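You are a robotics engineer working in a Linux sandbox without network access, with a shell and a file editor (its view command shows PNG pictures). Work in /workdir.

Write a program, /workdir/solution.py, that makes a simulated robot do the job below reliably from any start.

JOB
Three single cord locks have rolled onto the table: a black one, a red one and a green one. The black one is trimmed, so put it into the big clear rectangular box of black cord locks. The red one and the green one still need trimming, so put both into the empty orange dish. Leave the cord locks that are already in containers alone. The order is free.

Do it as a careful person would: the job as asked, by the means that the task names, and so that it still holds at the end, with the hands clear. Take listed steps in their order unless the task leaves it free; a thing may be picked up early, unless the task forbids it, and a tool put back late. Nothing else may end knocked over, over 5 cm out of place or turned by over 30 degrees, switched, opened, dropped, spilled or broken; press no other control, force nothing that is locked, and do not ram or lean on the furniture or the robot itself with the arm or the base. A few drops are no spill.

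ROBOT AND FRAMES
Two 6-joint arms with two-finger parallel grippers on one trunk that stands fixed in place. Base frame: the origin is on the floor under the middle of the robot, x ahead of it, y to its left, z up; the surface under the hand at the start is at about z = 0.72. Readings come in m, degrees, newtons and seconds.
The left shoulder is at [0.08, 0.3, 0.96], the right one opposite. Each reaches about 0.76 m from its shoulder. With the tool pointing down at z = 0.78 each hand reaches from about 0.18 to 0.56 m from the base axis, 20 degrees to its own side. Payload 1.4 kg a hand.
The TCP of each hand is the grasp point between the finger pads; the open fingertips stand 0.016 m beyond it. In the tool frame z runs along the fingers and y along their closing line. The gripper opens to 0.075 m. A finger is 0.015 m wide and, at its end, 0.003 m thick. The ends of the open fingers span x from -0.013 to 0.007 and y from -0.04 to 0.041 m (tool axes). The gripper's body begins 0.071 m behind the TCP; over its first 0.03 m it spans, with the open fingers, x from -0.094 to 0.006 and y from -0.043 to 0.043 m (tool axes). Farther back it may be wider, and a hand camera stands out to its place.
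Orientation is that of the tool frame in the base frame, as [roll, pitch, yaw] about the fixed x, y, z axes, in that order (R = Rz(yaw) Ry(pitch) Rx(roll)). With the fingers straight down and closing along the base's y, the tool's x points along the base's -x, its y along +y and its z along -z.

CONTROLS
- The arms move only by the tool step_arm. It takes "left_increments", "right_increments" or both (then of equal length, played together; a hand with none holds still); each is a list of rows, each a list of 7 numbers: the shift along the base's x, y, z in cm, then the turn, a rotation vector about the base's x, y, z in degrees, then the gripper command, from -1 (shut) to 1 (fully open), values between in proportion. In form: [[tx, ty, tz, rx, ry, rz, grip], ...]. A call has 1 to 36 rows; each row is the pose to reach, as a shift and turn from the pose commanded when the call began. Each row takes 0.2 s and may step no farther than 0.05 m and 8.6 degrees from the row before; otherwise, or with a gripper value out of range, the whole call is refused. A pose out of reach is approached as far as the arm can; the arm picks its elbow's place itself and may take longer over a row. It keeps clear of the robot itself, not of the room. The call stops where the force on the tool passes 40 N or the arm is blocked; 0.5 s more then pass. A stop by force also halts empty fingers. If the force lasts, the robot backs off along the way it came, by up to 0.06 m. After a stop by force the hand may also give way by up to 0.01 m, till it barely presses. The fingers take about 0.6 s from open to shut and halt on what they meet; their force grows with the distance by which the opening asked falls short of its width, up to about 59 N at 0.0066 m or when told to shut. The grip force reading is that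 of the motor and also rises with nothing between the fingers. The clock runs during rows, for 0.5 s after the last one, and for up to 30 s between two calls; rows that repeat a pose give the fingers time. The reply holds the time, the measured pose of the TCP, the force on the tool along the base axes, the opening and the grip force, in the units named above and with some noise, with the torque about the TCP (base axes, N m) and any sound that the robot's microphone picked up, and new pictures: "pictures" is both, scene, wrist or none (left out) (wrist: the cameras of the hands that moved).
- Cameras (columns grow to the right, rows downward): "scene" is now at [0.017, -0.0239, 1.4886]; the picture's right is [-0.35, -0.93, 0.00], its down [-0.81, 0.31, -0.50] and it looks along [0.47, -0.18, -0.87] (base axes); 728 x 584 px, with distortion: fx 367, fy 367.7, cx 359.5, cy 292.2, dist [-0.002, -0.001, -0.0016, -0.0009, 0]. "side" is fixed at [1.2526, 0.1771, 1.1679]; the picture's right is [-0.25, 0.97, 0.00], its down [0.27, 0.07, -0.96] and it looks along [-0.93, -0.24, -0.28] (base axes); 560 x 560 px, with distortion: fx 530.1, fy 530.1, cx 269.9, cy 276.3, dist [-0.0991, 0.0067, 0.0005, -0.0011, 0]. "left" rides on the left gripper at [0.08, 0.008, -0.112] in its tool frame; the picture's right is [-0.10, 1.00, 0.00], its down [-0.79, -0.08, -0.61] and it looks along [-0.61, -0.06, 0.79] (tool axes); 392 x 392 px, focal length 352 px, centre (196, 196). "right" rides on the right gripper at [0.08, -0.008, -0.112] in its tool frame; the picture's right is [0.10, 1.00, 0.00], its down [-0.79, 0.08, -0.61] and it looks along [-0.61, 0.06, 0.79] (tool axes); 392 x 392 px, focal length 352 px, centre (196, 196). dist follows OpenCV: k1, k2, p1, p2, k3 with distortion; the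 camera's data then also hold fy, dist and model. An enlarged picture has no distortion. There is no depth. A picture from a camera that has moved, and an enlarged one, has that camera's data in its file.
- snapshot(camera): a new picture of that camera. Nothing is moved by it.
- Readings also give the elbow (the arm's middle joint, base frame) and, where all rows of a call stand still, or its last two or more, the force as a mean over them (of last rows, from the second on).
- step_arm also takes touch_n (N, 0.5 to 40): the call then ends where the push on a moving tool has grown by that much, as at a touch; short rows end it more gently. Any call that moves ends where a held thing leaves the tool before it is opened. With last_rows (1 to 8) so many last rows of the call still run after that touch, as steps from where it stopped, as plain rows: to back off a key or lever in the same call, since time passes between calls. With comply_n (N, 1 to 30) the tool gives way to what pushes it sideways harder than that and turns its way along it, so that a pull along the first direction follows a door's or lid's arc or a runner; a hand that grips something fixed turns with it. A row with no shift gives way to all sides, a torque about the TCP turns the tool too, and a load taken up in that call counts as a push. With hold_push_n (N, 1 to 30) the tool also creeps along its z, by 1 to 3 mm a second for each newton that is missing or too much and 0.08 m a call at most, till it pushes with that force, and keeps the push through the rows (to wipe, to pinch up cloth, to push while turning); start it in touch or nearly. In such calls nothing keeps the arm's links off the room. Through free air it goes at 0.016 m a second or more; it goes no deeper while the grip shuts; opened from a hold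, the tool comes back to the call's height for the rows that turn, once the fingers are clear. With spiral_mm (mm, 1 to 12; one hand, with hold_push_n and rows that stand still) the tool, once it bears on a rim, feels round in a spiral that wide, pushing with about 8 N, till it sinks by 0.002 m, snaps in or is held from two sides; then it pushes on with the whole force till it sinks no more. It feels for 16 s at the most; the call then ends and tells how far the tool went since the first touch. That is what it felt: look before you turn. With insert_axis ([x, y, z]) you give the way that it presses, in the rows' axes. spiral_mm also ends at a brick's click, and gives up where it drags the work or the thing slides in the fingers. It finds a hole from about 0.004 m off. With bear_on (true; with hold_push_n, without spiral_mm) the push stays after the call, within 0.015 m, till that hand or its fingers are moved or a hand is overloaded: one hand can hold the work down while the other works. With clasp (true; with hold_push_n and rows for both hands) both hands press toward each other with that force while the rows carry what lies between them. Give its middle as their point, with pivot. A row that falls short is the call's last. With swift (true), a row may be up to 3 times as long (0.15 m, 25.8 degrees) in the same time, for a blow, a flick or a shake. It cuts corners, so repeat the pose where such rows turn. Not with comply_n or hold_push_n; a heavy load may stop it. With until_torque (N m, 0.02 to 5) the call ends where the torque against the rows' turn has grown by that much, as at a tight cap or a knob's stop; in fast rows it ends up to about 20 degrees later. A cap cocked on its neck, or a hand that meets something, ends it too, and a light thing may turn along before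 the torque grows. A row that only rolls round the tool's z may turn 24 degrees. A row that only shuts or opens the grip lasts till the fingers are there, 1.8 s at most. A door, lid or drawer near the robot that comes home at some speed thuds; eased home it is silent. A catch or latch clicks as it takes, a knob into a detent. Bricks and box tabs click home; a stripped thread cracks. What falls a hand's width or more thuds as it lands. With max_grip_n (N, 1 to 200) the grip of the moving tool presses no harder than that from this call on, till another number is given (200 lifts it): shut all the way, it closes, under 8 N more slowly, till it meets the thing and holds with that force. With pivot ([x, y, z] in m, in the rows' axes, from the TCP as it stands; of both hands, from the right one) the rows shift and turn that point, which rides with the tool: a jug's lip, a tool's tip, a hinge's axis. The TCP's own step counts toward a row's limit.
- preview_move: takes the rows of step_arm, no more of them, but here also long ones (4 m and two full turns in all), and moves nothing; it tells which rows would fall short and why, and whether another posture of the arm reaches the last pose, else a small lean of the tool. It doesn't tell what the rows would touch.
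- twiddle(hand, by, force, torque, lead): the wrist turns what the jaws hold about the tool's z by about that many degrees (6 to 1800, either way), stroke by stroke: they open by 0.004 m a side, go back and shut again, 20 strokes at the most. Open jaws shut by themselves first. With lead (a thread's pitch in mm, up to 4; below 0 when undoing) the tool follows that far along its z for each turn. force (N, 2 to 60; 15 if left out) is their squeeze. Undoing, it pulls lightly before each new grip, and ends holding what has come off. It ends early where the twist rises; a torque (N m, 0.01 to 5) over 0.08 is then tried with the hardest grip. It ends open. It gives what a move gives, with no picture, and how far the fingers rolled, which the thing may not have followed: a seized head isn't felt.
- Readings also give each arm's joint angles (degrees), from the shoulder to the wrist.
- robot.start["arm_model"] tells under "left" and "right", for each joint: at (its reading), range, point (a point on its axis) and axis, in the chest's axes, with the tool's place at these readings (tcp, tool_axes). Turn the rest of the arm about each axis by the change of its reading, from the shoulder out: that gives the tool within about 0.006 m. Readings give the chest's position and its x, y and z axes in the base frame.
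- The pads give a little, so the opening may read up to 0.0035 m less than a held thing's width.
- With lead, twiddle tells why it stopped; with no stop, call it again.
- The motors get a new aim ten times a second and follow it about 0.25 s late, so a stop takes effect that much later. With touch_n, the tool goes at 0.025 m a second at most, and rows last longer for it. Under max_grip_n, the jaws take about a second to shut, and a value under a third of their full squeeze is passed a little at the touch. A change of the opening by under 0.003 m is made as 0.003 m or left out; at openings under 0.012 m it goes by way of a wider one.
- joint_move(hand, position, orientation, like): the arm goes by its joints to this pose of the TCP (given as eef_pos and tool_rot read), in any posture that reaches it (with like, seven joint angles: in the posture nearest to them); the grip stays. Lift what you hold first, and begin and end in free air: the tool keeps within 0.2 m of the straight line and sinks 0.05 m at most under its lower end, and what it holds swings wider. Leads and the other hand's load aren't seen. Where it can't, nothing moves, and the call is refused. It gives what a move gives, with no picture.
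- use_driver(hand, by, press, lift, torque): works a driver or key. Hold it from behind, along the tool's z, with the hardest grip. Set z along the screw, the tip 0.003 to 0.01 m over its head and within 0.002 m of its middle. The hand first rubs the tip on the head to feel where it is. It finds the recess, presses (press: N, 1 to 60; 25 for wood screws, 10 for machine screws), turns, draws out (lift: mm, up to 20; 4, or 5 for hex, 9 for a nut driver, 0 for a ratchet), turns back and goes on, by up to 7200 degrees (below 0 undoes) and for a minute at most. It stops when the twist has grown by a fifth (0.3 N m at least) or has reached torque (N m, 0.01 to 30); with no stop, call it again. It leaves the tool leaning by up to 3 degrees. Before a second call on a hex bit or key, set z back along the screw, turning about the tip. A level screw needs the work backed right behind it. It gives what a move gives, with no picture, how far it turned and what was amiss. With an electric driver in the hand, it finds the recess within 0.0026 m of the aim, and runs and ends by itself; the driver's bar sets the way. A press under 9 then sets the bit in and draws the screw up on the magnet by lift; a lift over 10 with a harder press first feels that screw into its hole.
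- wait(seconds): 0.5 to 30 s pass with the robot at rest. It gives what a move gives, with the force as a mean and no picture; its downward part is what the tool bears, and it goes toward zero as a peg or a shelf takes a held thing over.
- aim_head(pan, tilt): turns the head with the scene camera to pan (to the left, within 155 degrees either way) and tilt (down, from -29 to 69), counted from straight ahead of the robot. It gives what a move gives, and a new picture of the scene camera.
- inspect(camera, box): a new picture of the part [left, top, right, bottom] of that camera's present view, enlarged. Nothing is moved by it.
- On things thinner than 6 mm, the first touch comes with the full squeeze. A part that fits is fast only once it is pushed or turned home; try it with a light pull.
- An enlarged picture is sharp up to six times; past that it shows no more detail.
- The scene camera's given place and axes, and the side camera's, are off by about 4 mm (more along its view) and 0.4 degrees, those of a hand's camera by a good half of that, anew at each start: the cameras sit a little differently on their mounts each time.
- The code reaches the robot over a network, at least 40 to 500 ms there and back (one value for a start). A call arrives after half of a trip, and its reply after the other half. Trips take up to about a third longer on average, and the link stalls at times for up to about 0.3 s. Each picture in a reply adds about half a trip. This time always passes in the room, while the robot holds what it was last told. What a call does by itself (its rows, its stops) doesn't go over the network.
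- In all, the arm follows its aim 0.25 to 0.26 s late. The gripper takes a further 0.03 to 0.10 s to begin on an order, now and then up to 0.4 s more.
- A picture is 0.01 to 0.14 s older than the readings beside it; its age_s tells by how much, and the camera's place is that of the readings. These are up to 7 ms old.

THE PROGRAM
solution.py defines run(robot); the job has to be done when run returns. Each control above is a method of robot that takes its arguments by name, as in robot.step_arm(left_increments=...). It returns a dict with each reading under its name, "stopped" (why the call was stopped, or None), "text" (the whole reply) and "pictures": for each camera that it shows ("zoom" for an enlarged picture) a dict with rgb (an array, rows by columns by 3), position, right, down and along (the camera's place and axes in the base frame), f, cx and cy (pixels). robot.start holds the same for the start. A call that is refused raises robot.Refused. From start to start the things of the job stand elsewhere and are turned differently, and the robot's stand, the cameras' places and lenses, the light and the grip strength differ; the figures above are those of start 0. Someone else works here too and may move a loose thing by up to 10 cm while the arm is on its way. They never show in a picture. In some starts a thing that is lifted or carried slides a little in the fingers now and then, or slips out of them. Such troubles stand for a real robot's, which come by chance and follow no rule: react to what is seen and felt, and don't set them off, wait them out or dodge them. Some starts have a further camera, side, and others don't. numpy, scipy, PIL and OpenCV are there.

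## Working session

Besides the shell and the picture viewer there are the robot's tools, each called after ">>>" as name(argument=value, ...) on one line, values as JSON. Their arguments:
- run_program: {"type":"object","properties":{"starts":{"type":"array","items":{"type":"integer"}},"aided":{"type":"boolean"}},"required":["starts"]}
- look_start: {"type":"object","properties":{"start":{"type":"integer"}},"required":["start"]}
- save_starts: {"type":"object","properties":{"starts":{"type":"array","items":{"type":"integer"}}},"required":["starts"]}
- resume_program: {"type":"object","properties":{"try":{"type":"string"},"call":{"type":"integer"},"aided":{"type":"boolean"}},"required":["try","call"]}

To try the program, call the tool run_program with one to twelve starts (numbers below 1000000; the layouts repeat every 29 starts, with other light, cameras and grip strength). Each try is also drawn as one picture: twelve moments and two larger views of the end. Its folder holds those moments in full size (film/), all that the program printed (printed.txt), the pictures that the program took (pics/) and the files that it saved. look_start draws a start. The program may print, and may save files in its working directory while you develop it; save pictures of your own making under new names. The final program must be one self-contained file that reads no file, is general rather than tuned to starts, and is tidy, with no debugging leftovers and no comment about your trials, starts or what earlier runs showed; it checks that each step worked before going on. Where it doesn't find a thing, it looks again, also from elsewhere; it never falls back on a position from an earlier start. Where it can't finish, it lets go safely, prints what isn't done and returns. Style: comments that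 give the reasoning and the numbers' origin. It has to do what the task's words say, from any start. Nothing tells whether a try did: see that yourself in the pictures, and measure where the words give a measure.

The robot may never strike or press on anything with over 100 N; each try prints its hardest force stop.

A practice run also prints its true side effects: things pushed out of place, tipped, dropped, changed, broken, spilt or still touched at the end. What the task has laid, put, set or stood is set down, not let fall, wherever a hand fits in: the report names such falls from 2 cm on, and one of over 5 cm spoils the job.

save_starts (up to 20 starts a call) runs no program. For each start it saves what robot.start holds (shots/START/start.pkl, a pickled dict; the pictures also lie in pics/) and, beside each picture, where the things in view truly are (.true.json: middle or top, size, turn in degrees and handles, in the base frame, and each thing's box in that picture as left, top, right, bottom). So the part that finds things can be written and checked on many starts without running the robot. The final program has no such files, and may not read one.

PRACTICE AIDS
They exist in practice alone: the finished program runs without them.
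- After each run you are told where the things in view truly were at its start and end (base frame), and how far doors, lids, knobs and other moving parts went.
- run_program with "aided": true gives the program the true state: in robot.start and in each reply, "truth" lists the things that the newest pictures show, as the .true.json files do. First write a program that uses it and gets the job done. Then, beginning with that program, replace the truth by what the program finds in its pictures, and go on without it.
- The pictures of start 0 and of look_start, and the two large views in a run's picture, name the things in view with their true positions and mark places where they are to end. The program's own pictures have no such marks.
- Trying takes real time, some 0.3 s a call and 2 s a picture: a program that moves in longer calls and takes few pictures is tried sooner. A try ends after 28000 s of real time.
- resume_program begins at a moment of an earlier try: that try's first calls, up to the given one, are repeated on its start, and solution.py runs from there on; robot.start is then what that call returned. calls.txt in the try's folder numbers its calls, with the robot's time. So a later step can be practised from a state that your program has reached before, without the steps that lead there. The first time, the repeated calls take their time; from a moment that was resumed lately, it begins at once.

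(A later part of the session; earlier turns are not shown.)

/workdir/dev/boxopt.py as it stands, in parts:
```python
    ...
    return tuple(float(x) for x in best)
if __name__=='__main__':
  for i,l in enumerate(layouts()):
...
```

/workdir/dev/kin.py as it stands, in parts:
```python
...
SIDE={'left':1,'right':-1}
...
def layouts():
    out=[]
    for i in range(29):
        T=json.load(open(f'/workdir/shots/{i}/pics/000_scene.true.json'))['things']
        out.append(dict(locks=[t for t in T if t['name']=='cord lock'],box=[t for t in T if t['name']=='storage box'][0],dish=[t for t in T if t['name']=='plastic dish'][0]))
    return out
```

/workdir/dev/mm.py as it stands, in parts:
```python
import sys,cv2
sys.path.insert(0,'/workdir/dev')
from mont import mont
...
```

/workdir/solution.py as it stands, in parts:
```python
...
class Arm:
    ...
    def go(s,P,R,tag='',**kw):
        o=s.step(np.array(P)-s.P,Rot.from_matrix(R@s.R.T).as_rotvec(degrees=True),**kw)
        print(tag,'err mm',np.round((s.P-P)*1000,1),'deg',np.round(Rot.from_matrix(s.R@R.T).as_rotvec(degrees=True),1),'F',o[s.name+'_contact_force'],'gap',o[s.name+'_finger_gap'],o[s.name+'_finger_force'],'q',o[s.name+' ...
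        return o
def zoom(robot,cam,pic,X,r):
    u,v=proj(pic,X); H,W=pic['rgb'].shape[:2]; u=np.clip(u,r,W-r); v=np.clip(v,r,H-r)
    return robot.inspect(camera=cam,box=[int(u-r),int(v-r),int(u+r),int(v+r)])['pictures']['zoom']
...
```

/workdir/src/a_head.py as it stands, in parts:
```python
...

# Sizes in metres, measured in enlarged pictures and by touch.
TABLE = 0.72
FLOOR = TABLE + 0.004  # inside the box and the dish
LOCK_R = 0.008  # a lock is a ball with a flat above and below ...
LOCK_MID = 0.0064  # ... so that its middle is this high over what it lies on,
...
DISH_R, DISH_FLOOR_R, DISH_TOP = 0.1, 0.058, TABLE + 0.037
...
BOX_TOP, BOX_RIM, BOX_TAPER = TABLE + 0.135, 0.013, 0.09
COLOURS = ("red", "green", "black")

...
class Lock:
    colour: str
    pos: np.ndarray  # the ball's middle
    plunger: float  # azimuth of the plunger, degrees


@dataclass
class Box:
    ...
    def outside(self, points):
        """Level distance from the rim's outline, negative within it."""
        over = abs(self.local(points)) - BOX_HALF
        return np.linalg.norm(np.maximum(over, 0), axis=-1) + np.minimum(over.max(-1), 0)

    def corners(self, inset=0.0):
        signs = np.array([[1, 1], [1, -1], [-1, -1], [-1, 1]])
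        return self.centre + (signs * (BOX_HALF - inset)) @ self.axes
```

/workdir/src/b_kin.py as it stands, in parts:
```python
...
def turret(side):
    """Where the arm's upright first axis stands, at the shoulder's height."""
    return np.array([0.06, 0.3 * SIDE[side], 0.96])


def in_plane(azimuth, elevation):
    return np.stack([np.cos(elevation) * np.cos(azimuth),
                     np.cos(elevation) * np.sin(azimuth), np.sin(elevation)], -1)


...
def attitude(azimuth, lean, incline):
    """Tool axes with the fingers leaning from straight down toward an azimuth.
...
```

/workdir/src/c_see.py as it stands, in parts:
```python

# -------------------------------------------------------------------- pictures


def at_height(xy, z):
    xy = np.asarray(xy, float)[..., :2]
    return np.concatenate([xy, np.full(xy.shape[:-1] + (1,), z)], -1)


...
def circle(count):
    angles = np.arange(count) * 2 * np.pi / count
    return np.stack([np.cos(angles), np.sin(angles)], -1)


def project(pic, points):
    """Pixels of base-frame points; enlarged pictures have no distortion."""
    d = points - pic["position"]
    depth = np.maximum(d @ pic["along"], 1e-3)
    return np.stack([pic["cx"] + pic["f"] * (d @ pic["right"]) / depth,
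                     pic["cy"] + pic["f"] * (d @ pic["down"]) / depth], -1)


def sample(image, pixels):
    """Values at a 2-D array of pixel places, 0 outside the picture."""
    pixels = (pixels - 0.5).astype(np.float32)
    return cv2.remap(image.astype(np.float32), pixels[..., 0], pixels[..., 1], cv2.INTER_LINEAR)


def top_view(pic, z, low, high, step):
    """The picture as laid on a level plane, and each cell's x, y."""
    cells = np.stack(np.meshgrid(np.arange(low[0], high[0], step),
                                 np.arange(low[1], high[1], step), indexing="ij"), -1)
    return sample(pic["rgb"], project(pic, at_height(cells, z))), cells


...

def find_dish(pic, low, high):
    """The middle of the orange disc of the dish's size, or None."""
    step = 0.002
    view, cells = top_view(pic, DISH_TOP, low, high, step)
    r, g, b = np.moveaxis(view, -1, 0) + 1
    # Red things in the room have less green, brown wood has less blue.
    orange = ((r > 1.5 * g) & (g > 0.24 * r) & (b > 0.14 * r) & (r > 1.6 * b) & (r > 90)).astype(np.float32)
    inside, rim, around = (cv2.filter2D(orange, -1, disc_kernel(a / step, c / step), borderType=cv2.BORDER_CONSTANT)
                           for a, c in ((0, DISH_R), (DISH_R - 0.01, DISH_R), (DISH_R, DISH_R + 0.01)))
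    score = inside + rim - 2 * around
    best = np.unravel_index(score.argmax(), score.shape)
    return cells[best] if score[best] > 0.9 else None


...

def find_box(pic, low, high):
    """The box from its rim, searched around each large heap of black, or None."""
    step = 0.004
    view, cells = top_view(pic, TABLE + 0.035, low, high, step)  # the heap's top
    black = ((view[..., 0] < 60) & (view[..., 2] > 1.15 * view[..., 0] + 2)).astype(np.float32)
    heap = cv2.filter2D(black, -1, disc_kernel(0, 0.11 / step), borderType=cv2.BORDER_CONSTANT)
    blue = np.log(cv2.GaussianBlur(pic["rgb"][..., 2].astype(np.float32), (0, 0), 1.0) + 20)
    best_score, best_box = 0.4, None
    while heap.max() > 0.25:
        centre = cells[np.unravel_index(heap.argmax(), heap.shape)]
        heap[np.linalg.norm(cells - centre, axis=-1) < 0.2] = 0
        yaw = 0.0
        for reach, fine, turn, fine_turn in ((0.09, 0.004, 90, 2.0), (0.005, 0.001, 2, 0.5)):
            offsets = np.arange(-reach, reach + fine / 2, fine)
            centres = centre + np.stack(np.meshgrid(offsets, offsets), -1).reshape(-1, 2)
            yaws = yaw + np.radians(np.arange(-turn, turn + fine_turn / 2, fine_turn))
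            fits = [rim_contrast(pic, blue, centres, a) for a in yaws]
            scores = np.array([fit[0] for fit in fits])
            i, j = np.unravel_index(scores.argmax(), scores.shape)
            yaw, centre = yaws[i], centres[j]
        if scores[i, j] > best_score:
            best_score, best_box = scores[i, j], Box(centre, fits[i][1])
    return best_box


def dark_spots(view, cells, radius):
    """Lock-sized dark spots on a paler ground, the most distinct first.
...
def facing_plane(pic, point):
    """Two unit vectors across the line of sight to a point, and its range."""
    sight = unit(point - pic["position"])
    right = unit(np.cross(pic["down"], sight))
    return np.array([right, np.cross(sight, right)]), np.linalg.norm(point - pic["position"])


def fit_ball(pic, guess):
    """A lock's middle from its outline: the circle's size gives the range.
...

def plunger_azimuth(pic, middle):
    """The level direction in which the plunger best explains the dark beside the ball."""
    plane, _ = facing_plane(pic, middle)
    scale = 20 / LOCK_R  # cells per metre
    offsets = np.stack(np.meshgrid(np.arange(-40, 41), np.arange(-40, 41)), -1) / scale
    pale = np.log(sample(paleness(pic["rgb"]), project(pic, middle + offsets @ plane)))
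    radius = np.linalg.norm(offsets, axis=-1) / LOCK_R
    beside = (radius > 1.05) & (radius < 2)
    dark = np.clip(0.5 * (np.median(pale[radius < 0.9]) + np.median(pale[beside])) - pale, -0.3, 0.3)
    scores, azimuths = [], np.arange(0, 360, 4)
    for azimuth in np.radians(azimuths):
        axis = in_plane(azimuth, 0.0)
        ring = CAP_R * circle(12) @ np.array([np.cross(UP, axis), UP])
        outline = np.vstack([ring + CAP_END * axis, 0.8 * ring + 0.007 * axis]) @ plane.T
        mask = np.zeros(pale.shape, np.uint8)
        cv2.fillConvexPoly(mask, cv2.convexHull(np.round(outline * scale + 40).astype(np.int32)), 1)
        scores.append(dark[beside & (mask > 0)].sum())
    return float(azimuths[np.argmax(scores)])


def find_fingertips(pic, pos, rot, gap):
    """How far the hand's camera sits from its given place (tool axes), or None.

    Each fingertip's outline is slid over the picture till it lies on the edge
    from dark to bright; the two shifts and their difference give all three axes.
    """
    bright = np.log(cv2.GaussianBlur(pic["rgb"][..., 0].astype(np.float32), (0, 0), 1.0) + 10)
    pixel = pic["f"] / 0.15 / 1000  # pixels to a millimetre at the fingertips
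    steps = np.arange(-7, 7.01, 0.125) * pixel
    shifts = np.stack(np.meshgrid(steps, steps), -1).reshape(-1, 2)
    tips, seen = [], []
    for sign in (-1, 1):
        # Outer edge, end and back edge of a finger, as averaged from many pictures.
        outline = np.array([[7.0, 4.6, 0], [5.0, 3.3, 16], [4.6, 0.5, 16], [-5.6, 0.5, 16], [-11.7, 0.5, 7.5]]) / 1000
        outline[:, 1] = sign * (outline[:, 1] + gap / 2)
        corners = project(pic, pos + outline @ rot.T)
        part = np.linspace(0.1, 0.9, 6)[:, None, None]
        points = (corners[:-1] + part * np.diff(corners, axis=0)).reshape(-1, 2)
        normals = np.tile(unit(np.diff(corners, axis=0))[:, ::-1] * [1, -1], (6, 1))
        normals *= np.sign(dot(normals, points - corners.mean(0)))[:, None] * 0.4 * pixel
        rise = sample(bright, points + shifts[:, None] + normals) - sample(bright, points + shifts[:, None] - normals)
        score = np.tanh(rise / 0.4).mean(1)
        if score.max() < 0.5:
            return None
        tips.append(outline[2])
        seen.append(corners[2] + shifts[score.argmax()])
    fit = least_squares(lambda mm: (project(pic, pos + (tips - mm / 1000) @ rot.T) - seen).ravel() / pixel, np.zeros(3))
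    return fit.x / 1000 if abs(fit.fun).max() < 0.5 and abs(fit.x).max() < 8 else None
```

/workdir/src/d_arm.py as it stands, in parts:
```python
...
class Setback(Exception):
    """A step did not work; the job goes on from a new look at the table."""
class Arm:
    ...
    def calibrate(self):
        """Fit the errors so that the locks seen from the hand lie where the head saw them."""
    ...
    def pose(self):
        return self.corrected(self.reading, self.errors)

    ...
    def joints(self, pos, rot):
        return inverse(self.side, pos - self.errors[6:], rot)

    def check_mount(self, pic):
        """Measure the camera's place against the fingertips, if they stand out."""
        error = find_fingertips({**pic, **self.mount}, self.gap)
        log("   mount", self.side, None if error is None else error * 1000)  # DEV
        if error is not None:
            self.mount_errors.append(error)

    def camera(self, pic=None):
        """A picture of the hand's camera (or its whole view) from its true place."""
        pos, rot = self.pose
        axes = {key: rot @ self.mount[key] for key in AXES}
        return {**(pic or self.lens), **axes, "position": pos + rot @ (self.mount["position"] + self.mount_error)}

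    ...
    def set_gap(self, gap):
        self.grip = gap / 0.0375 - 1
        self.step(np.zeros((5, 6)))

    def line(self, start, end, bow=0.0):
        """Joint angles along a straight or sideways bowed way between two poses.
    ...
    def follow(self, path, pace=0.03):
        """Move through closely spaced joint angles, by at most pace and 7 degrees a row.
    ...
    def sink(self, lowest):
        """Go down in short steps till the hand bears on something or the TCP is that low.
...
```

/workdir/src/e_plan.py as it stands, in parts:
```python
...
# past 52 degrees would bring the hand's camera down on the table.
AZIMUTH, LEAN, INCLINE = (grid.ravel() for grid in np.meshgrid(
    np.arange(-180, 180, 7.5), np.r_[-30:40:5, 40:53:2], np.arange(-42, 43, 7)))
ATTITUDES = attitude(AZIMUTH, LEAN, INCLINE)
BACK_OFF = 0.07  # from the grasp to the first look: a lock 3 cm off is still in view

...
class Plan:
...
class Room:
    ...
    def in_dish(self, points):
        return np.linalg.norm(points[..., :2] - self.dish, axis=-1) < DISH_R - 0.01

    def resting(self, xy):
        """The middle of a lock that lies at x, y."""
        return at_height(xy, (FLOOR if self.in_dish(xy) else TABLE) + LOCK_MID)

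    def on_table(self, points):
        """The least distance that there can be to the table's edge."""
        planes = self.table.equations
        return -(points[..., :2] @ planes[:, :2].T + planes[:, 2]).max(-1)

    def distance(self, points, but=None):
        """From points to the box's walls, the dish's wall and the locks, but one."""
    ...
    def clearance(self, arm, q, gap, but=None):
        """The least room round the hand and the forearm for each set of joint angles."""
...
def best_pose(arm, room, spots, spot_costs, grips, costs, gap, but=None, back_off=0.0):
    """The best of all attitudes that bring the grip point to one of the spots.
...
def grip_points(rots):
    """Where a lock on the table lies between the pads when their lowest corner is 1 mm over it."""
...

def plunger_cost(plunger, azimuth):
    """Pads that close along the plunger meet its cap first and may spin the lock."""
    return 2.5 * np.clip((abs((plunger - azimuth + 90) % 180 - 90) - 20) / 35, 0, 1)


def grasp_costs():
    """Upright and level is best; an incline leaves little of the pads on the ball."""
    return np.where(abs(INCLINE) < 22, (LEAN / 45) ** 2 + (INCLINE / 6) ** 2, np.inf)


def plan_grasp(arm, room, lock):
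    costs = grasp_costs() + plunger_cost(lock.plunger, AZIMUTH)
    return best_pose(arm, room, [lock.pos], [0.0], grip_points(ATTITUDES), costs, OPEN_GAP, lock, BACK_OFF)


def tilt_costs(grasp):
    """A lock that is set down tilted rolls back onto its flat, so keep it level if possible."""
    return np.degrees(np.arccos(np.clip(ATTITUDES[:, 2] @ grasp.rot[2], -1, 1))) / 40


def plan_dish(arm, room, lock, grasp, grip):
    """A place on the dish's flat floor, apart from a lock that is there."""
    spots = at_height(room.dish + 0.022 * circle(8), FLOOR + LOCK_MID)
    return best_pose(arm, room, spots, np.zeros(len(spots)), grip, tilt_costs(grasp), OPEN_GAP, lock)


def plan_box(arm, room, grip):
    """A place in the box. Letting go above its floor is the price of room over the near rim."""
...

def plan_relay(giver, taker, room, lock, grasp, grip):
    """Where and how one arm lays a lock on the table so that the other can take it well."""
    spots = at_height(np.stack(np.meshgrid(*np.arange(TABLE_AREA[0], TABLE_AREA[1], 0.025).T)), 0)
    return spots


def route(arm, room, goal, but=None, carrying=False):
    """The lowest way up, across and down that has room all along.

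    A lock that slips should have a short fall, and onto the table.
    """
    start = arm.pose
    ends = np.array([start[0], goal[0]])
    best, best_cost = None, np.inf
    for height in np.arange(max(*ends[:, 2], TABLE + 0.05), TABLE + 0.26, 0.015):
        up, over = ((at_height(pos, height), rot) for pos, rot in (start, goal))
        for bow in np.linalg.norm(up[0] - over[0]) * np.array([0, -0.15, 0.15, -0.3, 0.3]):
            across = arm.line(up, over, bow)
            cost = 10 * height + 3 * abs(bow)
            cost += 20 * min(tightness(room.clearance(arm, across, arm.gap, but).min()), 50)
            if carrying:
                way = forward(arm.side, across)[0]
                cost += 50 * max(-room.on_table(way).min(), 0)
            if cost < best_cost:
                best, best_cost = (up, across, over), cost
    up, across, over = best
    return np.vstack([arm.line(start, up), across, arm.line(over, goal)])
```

```bash
cd /workdir && python3 - <<'E'
s=open('src/e_plan.py').read()
a=s.index('def plan_relay'); b=s.index('def route')
s=s[:a]+'''def plan_relay(giver, taker, room, lock, grasp, grip):
    """Where and how one arm lays a lock on the table so that the other can take it well."""
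    spots = at_height(grid(*TABLE_AREA, 0.025).reshape(-1, 2), TABLE + LOCK_MID)
    free = (room.on_table(spots) > 0.02) & (room.distance(spots, lock) > 0.035)
    spots = spots[free & (room.box.outside(spots) > 0) & ~room.in_dish(spots)]
    spot_costs = 5 * np.linalg.norm(spots - lock.pos, axis=-1) + 40 * np.maximum(0.05 - room.on_table(spots), 0)
    take = best_pose(taker, room, spots, spot_costs, grip_points(ATTITUDES), grasp_costs(), OPEN_GAP, lock, BACK_OFF)
    if take.pos is None:
        return take
    plunger = lock.plunger + AZIMUTH - azimuth_of(grasp.rot)  # it turns with the hand
    costs = 8 * tilt_costs(grasp) + plunger_cost(plunger, azimuth_of(take.rot))
    return best_pose(giver, room, [take.spot], [take.cost], grip, costs, OPEN_GAP, lock)


'''+s[b:]
s=s.replace('''def plunger_cost''','''def azimuth_of(rot):
    return np.degrees(np.arctan2(-rot[0, 1], rot[1, 1]))


def plunger_cost''')
s=s.replace("(grid.ravel() for grid in np.meshgrid(","(angles.ravel() for angles in np.meshgrid(")
s=s.replace('''BACK_OFF = 0.07''','''BOX_GAP = 0.024  # enough to let go; a narrow hand has more room in the box
BACK_OFF = 0.07''')
open('src/e_plan.py','w').write(s)

s=open('src/c_see.py').read()
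s=s.replace('''def top_view(pic, z, low, high, step):
    """The picture as laid on a level plane, and each cell's x, y."""
    cells = np.stack(np.meshgrid(np.arange(low[0], high[0], step),
                                 np.arange(low[1], high[1], step), indexing="ij"), -1)
    return''','''def enlarge(robot, camera, view, size, points, margin):
    """A new picture of the part of a camera's view that shows the points and a margin round them."""
    pixels = project(view, points)
    border = margin * view["f"] / np.linalg.norm(points - view["position"], axis=-1).min()
    limit = np.array([size[1], size[0]])
    low = np.clip(pixels.min(0) - border, 0, limit - 40)
    high = np.clip(pixels.max(0) + border, low + 40, limit)
    return robot.inspect(camera=camera, box=[int(v) for v in (*low, *high)])["pictures"]["zoom"]


def top_view(pic, z, step):
    """The picture as laid on a level plane over the table, and each cell's x, y."""
    cells = grid(*TABLE_AREA, step)
    return''')
s=s.replace('''def project(''','''def grid(low, high, step):
    return np.stack(np.meshgrid(np.arange(low[0], high[0], step),
                                np.arange(low[1], high[1], step), indexing="ij"), -1)


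def project(''',1)
s=s.replace("def find_dish(pic, low, high)","def find_dish(pic)").replace("def find_box(pic, low, high)","def find_box(pic)")
s=s.replace("top_view(pic, DISH_TOP, low, high, step)","top_view(pic, DISH_TOP, step)").replace("TABLE + 0.035, low, high, step)","TABLE + 0.035, step)")
s=s.replace('''def plunger_azimuth''','''def locks_near(pic, guess, reach):
    """Colour and middle of each lock within reach of the line of sight to a point, the nearest first."""
    half = reach + 2 * LOCK_R
    cells = guess + grid((-half, -half), (half, half), LOCK_R / 8) @ facing_plane(pic, guess)[0]
    spots = dark_spots(sample(pic["rgb"], project(pic, cells)), cells, 8)
    spots = sorted(spots, key=lambda spot: np.linalg.norm(spot[1] - guess))
    fits = [(colour, fit_ball(pic, cell)) for colour, cell in spots if np.linalg.norm(cell - guess) < reach]
    return [fit for fit in fits if fit[1] is not None]


def plunger_azimuth''')
s=s.replace('''def find_fingertips(pic, pos, rot, gap):
    """How far the hand's camera sits from its given place (tool axes), or None.
''','''def find_fingertips(pic, gap):
    """How far the hand's camera sits from its given place, or None; all in tool axes.
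''')
s=s.replace("project(pic, pos + outline @ rot.T)","project(pic, outline)").replace("project(pic, pos + (tips - mm / 1000) @ rot.T)","project(pic, tips - mm / 1000)")
s=s.replace('''# -------------------------------------------------------------------- pictures

''','''# -------------------------------------------------------------------- pictures

AXES = ("right", "down", "along")

''')
open('src/c_see.py','w').write(s)
s=open('src/a_head.py').read()
s=s.replace('COLOURS = ','TABLE_AREA = np.array([[0.1, -0.5], [1.0, 0.5]])  # searched: all that the arms reach ahead, and a box\'s width\nCOLOURS = ')
s=s.replace("LOCK_R = 0.008 ","LOCK_R = 0.0079 ")
open('src/a_head.py','w').write(s)
E
cat > src/f_job.py <<'E'

# ------------------------------------------------------------------------ job

HEAD_AIMS = ((-5, 57), (20, 50), (-30, 50))  # pan, tilt: the usual one takes in the whole table
ROUNDS = 14  # four are needed when nothing goes amiss


class Job:
    def __init__(self, robot):
        self.robot = robot
        self.arms = [Arm(robot, side) for side in SIDE]
        self.head = self.head_aim = self.room = None
        self.stood = []  # x, y of all that was seen standing on the table
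        self.open = set(COLOURS)  # the locks that are not known to be in place
        self.last_over_box = False  # the black lock was lost where it could only fall into the box

    # Looking

    def aim_head(self, aim):
        if aim != self.head_aim:
            self.head = self.robot.aim_head(pan=aim[0], tilt=aim[1])["pictures"]["scene"]
            self.head_aim = aim

    def head_zoom(self, points, margin):
        return enlarge(self.robot, "scene", self.head, self.head["rgb"].shape, points, margin)

    def overview(self):
        (x0, y0), (x1, y1) = TABLE_AREA
        return self.head_zoom(at_height([[x0, y0], [x0, y1], [x1, y0], [x1, y1]], TABLE), 0.0)

    def find_locks(self, pic, zoom, wanted, by_head):
        """Add the wanted locks to the room: each dark spot of a wide picture gets a close look."""
        room = self.room
        spots = dark_spots(*top_view(pic, TABLE + LOCK_MID, LOCK_R / 8), 8)
        spots = [(colour, xy) for colour, xy in spots if self.may_be_loose(pic, xy)]
        log("  spots", [(c, xy * 1000) for c, xy in spots])  # DEV
        for hint, xy in spots[:12]:
            if hint not in wanted - {lock.colour for lock in room.locks}:
                continue
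            guess = room.resting(xy)
            close = zoom(guess[None], 0.05)
            for colour, middle in locks_near(close, guess, LOCK_R):
                # Its size tells whether it lies at the table's height.
                sight = middle - close["position"]
                scale = (guess[2] - close["position"][2]) / sight[2]
                log("  close", colour, scale)  # DEV
                if colour == hint and abs(scale - 1) < 0.13:
                    pos = close["position"] + scale * sight
                    room.locks.append(Lock(colour, pos, plunger_azimuth(close, middle), by_head))
                    break

    def may_be_loose(self, pic, xy):
        """Within an arm's reach, and not one of the heap in the box."""
        on_heap = xy + (pic["position"][:2] - xy) * 0.03 / (pic["position"][2] - TABLE)
        in_box = self.room.box.outside(np.array([xy, on_heap])).min() < -BOX_RIM
        return not in_box and min(np.linalg.norm(xy - turret(side)[:2]) for side in SIDE) < 0.76

    def survey(self):
        """Find dish, box and locks afresh, with the arms out of the way."""
        dish = box = None
        for aim in HEAD_AIMS:
            self.aim_head(aim)
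            pic = self.overview()
            dish = find_dish(pic) if dish is None else dish
            box = box or find_box(pic)
            if dish is not None and box:
                break
        else:
            raise Setback("the dish or the box is not to be seen")
        self.room = room = Room(dish, box, [])
        self.stood += [*box.corners(0.02), *(dish + DISH_FLOOR_R * circle(12))]
        room.table = ConvexHull(self.stood)
        wanted = self.open | {"red", "green"}
        self.find_locks(pic, self.head_zoom, wanted, True)
        for aim in HEAD_AIMS[::-1]:
            if len(room.locks) < len(wanted):
                self.aim_head(aim)
                self.find_locks(self.overview(), self.head_zoom, wanted, True)
        self.aim_head(HEAD_AIMS[0])
        for arm in self.arms:
            if len(room.locks) < len(wanted):
                self.search_from_hand(arm, wanted)
        self.stood += [lock.pos[:2] for lock in room.locks]
        room.table = ConvexHull(self.stood)
        placed = {lock.colour for lock in room.locks if lock.colour != "black" and room.in_dish(lock.pos)}
        self.open = wanted - placed
        if self.last_over_box and all(lock.colour != "black" for lock in room.locks):
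            self.open.discard("black")
        log("survey dish", dish * 1000, "box", box.centre * 1000, np.degrees(np.arctan2(*box.axes[0, ::-1])), [(l.colour, l.pos * 1000, l.plunger) for l in room.locks], self.open)  # DEV

    def search_from_hand(self, arm, wanted):
        """Look down from a hand, for locks that a rim hides from the head."""
        for inward in (0, 25, 50):
            azimuth = -SIDE[arm.side] * inward
            pos = turret(arm.side) + 0.3 * in_plane(np.radians(azimuth), 0.0)
            arm.follow(route(arm, self.room, (pos, attitude(azimuth, -10, 0)[0])))
            pic = self.robot.inspect(camera=arm.side, box=[0, 0, arm.size[1], arm.size[0]])["pictures"]["zoom"]
            self.find_locks(arm.camera(pic), arm.zoom, wanted, False)
            if len(self.room.locks) == len(wanted):
                break
        self.park(arm)

    def sight(self, arm, lock, expected, reach):
        """The lock in tool axes, from the hand's camera; the view also calibrates the arm."""
        pos, rot = arm.pose
        tips = pos + np.array([[0, -arm.gap / 2, TIP], [0, arm.gap / 2, TIP]]) @ rot.T
        pic = arm.zoom(np.vstack([tips, expected + (reach + 0.004) * circle(8) @ rot.T[:2]]), 0.014)
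        arm.check_mount(pic)
        found = [middle for colour, middle in locks_near(arm.camera(pic), expected, reach) if colour == lock.colour]
        log("  sight", lock.colour, [(m - expected) * 1000 for m in found])  # DEV
        if not found or np.linalg.norm(found[0] - expected) > 1.5 * reach:
            # Had it been moved a little before, that went into the calibration.
            arm.sightings = [sighting for sighting in arm.sightings if sighting[2] is not lock.pos]
            arm.calibrate()
            raise Setback(f"the {lock.colour} lock is no longer where it was")
        in_tool = (found[0] - pos) @ rot
        if lock.by_head:
            arm.sightings.append((arm.reading, in_tool - arm.mount_error, lock.pos))
            arm.calibrate()
        log("  in tool", in_tool * 1000, "errors", np.degrees(arm.errors[:6]), arm.errors[6:] * 1000, "resid", (arm.pose[0] + arm.pose[1] @ in_tool - lock.pos) * 1000)  # DEV
        return in_tool

    # Moving

    def park(self, arm):
        """High and turned outward, where the arm hides nothing from the head."""
        azimuth = 28 * SIDE[arm.side]
        pos = at_height(turret(arm.side) + 0.33 * in_plane(np.radians(azimuth), 0.0), TABLE + 0.2)
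        goal = (pos, attitude(azimuth, 0, 0)[0])
        if np.linalg.norm(arm.pose[0] - pos) < 0.04:
            return
        if self.room:
            arm.follow(route(arm, self.room, goal), 0.04)
        else:
            raised = (at_height(arm.pose[0], pos[2]), arm.pose[1])
            arm.follow(np.vstack([arm.line(arm.pose, raised), arm.line(raised, goal)]))

    def hover(self, arm, lock):
        """Plan a grasp and go to where its approach begins."""
        grasp = plan_grasp(arm, self.room, lock)
        log(" grasp", arm.side, show(arm, self.room, grasp, lock))  # DEV
        if grasp.pos is None:
            raise Setback(f"no room or reach to grasp the {lock.colour} lock")
        goal = (grasp.pos - BACK_OFF * grasp.rot[:, 2], grasp.rot)
        if np.linalg.norm(arm.pose[0] - goal[0]) > 0.04 or dot(arm.pose[1], goal[1]).sum() < 2.9:  # 18 degrees
            arm.follow(route(arm, self.room, goal))
            arm.go(*goal, within=0.006)
        return grasp

    def pick(self, arm, lock):
        """Take a lock; gives the grasp and the lock's place in tool axes."""
        arm.set_gap(OPEN_GAP)
        self.hover(arm, lock)
        in_tool = self.sight(arm, lock, lock.pos, 0.03)
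        grasp = self.hover(arm, lock)  # anew, now that the arm's true reach is known
        rot, grip = grasp.rot, grip_points(grasp.rot)
        seen = arm.sightings[-1] if lock.by_head else None
        target = lock.pos
        for back_off in (0.02, 0, 0, 0, 0):
            arm.go(target - rot @ grip - back_off * rot[:, 2], rot, within=0.003 if back_off else 0.0015)
            in_tool = self.sight(arm, lock, target, 0.012)
            target = arm.pose[0] + arm.pose[1] @ in_tool
            # The pads are 11 mm wide at their end, which is 4 mm past the ball's middle.
            if (abs(in_tool - grip) < [0.0025, 0.0035, 0.0018]).all():
                break
        arm.set_gap(0.0)
        if not arm.holds:
            raise Setback(f"the fingers missed the {lock.colour} lock")
        return grasp, in_tool * [1, 0, 1]

    def carry(self, arm, lock, plan, above):
        """Bring the held lock to that height above its place."""
        goal = (plan.pos + above * UP, plan.rot)
        arm.follow(route(arm, self.room, goal, lock, carrying=True), 0.025)
        arm.go(*goal, within=0.004)
        if not arm.holds:
            raise Setback(f"the {lock.colour} lock slipped out")

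    def set_down(self, arm, lock, plan, gap):
        """Lower the lock from just above its place till it bears, and let go."""
        arm.go(plan.pos + 0.012 * UP, plan.rot, within=0.004)
        arm.sink(plan.pos[2] - 0.004)
        log("  down by", (arm.pose[0] - plan.pos) * 1000)  # DEV
        if arm.pose[0][2] - plan.pos[2] + plan.spot[2] > FLOOR + LOCK_MID + 0.042:
            raise Setback("the hand met something on its way down")
        arm.set_gap(gap)

    def to_dish(self, arm, lock, grasp, grip):
        for _ in range(3):
            plan = plan_dish(arm, self.room, lock, grasp, grip)
            log(" dish", show(arm, self.room, plan, lock))  # DEV
            if plan.pos is None:
                raise Setback("no room or reach in the dish")
            self.carry(arm, lock, plan, 0.045)
            dish = find_dish(self.overview())
            log("  dish now", None if dish is None else (dish - self.room.dish) * 1000)  # DEV
            if dish is None or np.linalg.norm(dish - self.room.dish) < 0.015:
                return self.set_down(arm, lock, plan, OPEN_GAP)
            self.room.dish = dish
        raise Setback("the dish does not stay put")

    def to_box(self, arm, lock, grasp, grip):
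        for _ in range(3):
            plan = plan_box(arm, self.room, grip)
            log(" box", show(arm, self.room, plan, lock, BOX_GAP))  # DEV
            if plan.pos is None:
                raise Setback("no room or reach in the box")
            try:
                self.carry(arm, lock, plan, BOX_TOP + 0.035 - plan.spot[2])
            finally:
                self.last_over_box = self.room.box.outside(arm.pose[0]) < 0
            box = find_box(self.overview())
            log("  box now", None if box is None else (box.centre - self.room.box.centre) * 1000)  # DEV
            if box is None or np.linalg.norm(box.centre - self.room.box.centre) < 0.015:
                arm.go(plan.pos + 0.05 * UP, plan.rot, within=0.004)
                self.set_down(arm, lock, plan, BOX_GAP)
                return self.open.discard("black")
            self.room.box = box
        raise Setback("the box does not stay put")

    def to_table(self, arm, lock, grasp, grip):
        taker = self.arms[1 - self.arms.index(arm)]
        plan = plan_relay(arm, taker, self.room, lock, grasp, grip)
        log(" relay", show(arm, self.room, plan, lock))  # DEV
        if plan.pos is None:
            raise Setback("no free spot that both arms reach")
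        self.carry(arm, lock, plan, 0.03)
        self.set_down(arm, lock, plan, OPEN_GAP)

    # Deciding

    def options(self, lock):
        """Each way to take a lock on toward its place, as (cost, arm, delivery)."""
        room = self.room
        grasps = [plan_grasp(arm, room, lock) for arm in self.arms]
        if lock.colour == "black":
            nominal = grip_points(attitude(0, 20, 0)[0])
            boxes = [plan_box(arm, room, nominal).cost for arm in self.arms]
        for i, (arm, grasp) in enumerate(zip(self.arms, grasps)):
            if grasp.pos is None:
                continue
            grip = grip_points(grasp.rot)
            if lock.colour != "black":
                yield grasp.cost + plan_dish(arm, room, lock, grasp, grip).cost, arm, self.to_dish
                continue
            yield grasp.cost + boxes[i], arm, self.to_box
            if boxes[1 - i] < boxes[i]:
                relay = plan_relay(arm, self.arms[1 - i], room, lock, grasp, grip)
                yield grasp.cost + relay.cost + boxes[1 - i], arm, self.to_table

    def move_one(self):
        """Take the easiest lock next: each one gone leaves more room for the rest."""
        options = [(*option, lock) for lock in self.room.locks if lock.colour in self.open
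                   for option in self.options(lock)]
        log("options", [(round(float(c), 1), a.side, d.__name__, l.colour) for c, a, d, l in options])  # DEV
        cost, arm, deliver, lock = min(options, key=lambda option: option[0], default=(np.inf,) * 4)
        if not np.isfinite(cost):
            raise Setback("no lock is both seen and within reach")
        grasp, grip = self.pick(arm, lock)
        try:
            deliver(arm, lock, grasp, grip)
        except Setback:
            if arm.holds:
                back = Plan(0.0, lock.pos - grasp.rot @ grip, grasp.rot, lock.pos)
                self.carry(arm, lock, back, 0.03)
                self.set_down(arm, lock, back, OPEN_GAP)
            raise

    def clear_hands(self):
        for arm in self.arms:
            if arm.holds:
                arm.sink(TABLE + TIP)
            if arm.grip < -0.9:
                arm.set_gap(BOX_GAP)
            self.park(arm)


def run(robot):
    job = Job(robot)
    for rounds_left in range(ROUNDS, -1, -1):
        try:
            job.clear_hands()
            job.survey()
            if not job.open or not rounds_left:
                break
            job.move_one()
        except (Setback, robot.Refused) as setback:
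            print("Setback:", setback)
    if job.open:
        print("Not done: the", " and the ".join(sorted(job.open)), "cord lock could not be put in place.")
    else:
        print("Done: the black cord lock is in the box, the red and the green one are in the dish.")
E
python3 - <<'E'
s=open('/workdir/src/a_head.py').read()
s=s.replace('''    plunger: float  # azimuth of the plunger, degrees
''','''    plunger: float  # azimuth of the plunger, degrees
    by_head: bool  # found by the head camera, so fit to calibrate an arm
''')
open('/workdir/src/a_head.py','w').write(s)
s=open('/workdir/src/f_job.py').read()
s=s.replace('''        in_tool = self.sight(arm, lock, lock.pos, 0.03)
        grasp = self.hover(arm, lock)  # anew, now that the arm's true reach is known
        rot, grip = grasp.rot, grip_points(grasp.rot)
        seen = arm.sightings[-1] if lock.by_head else None
        target = lock.pos
''','''        in_tool = self.sight(arm, lock, lock.pos, 0.03)
        target = arm.pose[0] + arm.pose[1] @ in_tool
        if not lock.by_head:
            lock.pos = target
        grasp = self.hover(arm, lock)  # anew, now that the arm's true reach is known
        rot, grip = grasp.rot, grip_points(grasp.rot)
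''')
open('/workdir/src/f_job.py','w').write(s)
E
cat > /workdir/src/z_dev.py <<'E'


import sys, pickle, time, traceback
np.set_printoptions(suppress=True, linewidth=220, precision=1, floatmode='fixed')
def log(*a):
    print(*[str(x).replace('array(','').replace(')','').replace('np.float64(','') for x in a], flush=True)
def show(arm, room, plan, lock, gap=OPEN_GAP):
    if plan.pos is None: return 'none'
    i = np.abs(ATTITUDES - plan.rot).sum((1, 2)).argmin()
    q, b = arm.joints(plan.pos, plan.rot)
    return 'cost %.1f spot %s az %.0f lean %.0f incl %.0f beyond %.1f clear %.1f q %s' % (plan.cost, plan.spot * 1000, AZIMUTH[i], LEAN[i], INCLINE[i], b * 1000, 1000 * room.clearance(arm, q[None], gap, lock)[0], np.degrees(q).round())
_run = run
def run(robot):
    out = sys.stdout
    sys.stdout = open('out.txt', 'w')
    try:
        _run(robot)
    except Exception:
        traceback.print_exc(file=sys.stdout)
    sys.stdout.flush(); sys.stdout = out
    print(''.join(l for l in open('out.txt') if l.startswith(('Setback', 'Done', 'Not done', 'Traceback')))[-600:])
E
cat > /workdir/dev/build.py <<'E'
import sys,glob
def source(dev):
    s=''.join(open(f).read() if i==0 else '\n'+open(f).read() for i,f in enumerate(sorted(glob.glob('/workdir/src/[a-y]_*.py'))))
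    if dev: return s+open('/workdir/src/z_dev.py').read()
    return ''.join(l for l in s.splitlines(True) if not l.rstrip().endswith('# DEV'))
if __name__=='__main__':
    open('/workdir/solution.py','w').write(source('final' not in sys.argv))
E
cat > /workdir/dev/t_plan.py <<'E'
import sys,pickle,json,time
sys.path.insert(0,'/workdir/dev')
from build import source
from kin import layouts
exec(source(True))
_log=log
class R: pass
LAY=layouts()
def setup(i):
    global log
    r=R(); r.start=pickle.load(open(f'/workdir/shots/{i}/start.pkl','rb')); l=LAY[i]
    log=lambda *a:None
    j=Job(r); y=np.radians(l['box']['yaw'])
    box=Box(np.array(l['box']['centre'][:2]),np.array([[np.cos(y),np.sin(y)],[-np.sin(y),np.cos(y)]]))
    locks=[Lock(c,np.array(t['centre']),t['yaw'],True) for c,t in zip(('black','red','green'),l['locks'])]
    j.room=Room(np.array(l['dish']['centre'][:2]),box,locks)
    j.room.table=ConvexHull([*box.corners(.02),*(j.room.dish+DISH_FLOOR_R*circle(12)),*[k.pos[:2] for k in locks]])
    return j
if __name__=='__main__':
  for i in map(int,sys.argv[1:]):
    j=setup(i); room=j.room; t0=time.time(); print('==',i)
    while room.locks:
        opts=[(*o,l) for l in room.locks for o in j.options(l)]
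        c,arm,d,l=min(opts,key=lambda o:o[0])
        g=plan_grasp(arm,room,l); G=grip_points(g.rot)
        sh=lambda p,gap=OPEN_GAP:show(arm,room,p,l,gap).split(' q ')[0]
        if d==j.to_dish: p=plan_dish(arm,room,l,g,G)
        elif d==j.to_box: p=plan_box(arm,room,G)
        else: p=plan_relay(arm,j.arms[1-j.arms.index(arm)],room,l,g,G)
        if d!=j.to_dish or c>4: print(l.colour,arm.side,sh(g),'\n    ',d.__name__,sh(p,BOX_GAP if d==j.to_box else OPEN_GAP))
        if d==j.to_table: l.pos=p.spot; l.plunger+=azimuth_of(p.rot)-azimuth_of(g.rot)
        else: room.locks=[k for k in room.locks if k is not l]
    print('  t %.1f'%(time.time()-t0))
E
cd /workdir && python3 dev/t_plan.py 0 1 9 16 21
```

```text
== 0
black left cost 3.9 spot [600.0 -21.0 726.0] az -75 lean 46 incl 0 beyond -8.2 clear 19.6 
     to_table cost 1.8 spot [525.0  25.0 726.4] az -90 lean 44 incl 0 beyond -55.9 clear 25.4
black right cost 0.2 spot [525.0  25.0 726.4] az 38 lean 20 incl 0 beyond -8.8 clear 33.7 
     to_box cost 0.1 spot [ 725.9 -238.5  730.4] az 15 lean 44 incl -7 beyond -7.5 clear 29.3
  t 37.7
== 1
black left cost 0.5 spot [658.0 189.0 726.0] az -8 lean 30 incl 0 beyond -10.3 clear 59.2 
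     to_table cost 1.9 spot [475.0  50.0 726.4] az 45 lean 30 incl 0 beyond -63.0 clear 28.8
black right cost 0.1 spot [475.0  50.0 726.4] az 45 lean 15 incl 0 beyond -11.2 clear 34.1 
     to_box cost 9.4 spot [708.7 -61.8 766.4] az 68 lean 50 incl -21 beyond -5.4 clear 14.0
  t 78.8
== 9
black left cost 3.7 spot [734.0 232.0 726.0] az -8 lean 48 incl 0 beyond -9.3 clear 14.1 
     to_box cost 3.8 spot [654.4  12.0 742.4] az 90 lean -5 incl -28 beyond -5.1 clear 16.0
  t 73.5
== 16
black left cost 1.8 spot [611.0 173.0 726.0] az 105 lean -15 incl 0 beyond -7.9 clear 43.2 
     to_box cost 0.4 spot [ 565.6 -149.0  730.4] az -60 lean 44 incl 14 beyond -7.4 clear 24.9
  t 38.1
== 21
green left cost 8.9 spot [683.0  41.0 726.0] az -15 lean 46 incl -14 beyond -10.2 clear 17.2 
     to_dish cost 0.9 spot [364.6  54.4 730.4] az -22 lean 35 incl -14 beyond -258.3 clear 22.8
black left cost 21.1 spot [733.0  79.0 726.0] az -45 lean 52 incl 21 beyond -4.2 clear 8.3 
     to_table cost 5.4 spot [500.0  75.0 726.4] az -120 lean 46 incl 14 beyond -57.7 clear 20.8
black right cost 0.8 spot [500.0  75.0 726.4] az 8 lean 25 incl 0 beyond -9.3 clear 25.4 
     to_box cost 1.1 spot [704.8 -96.8 742.4] az 52 lean 46 incl -14 beyond -8.0 clear 26.7
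  t 53.1
```

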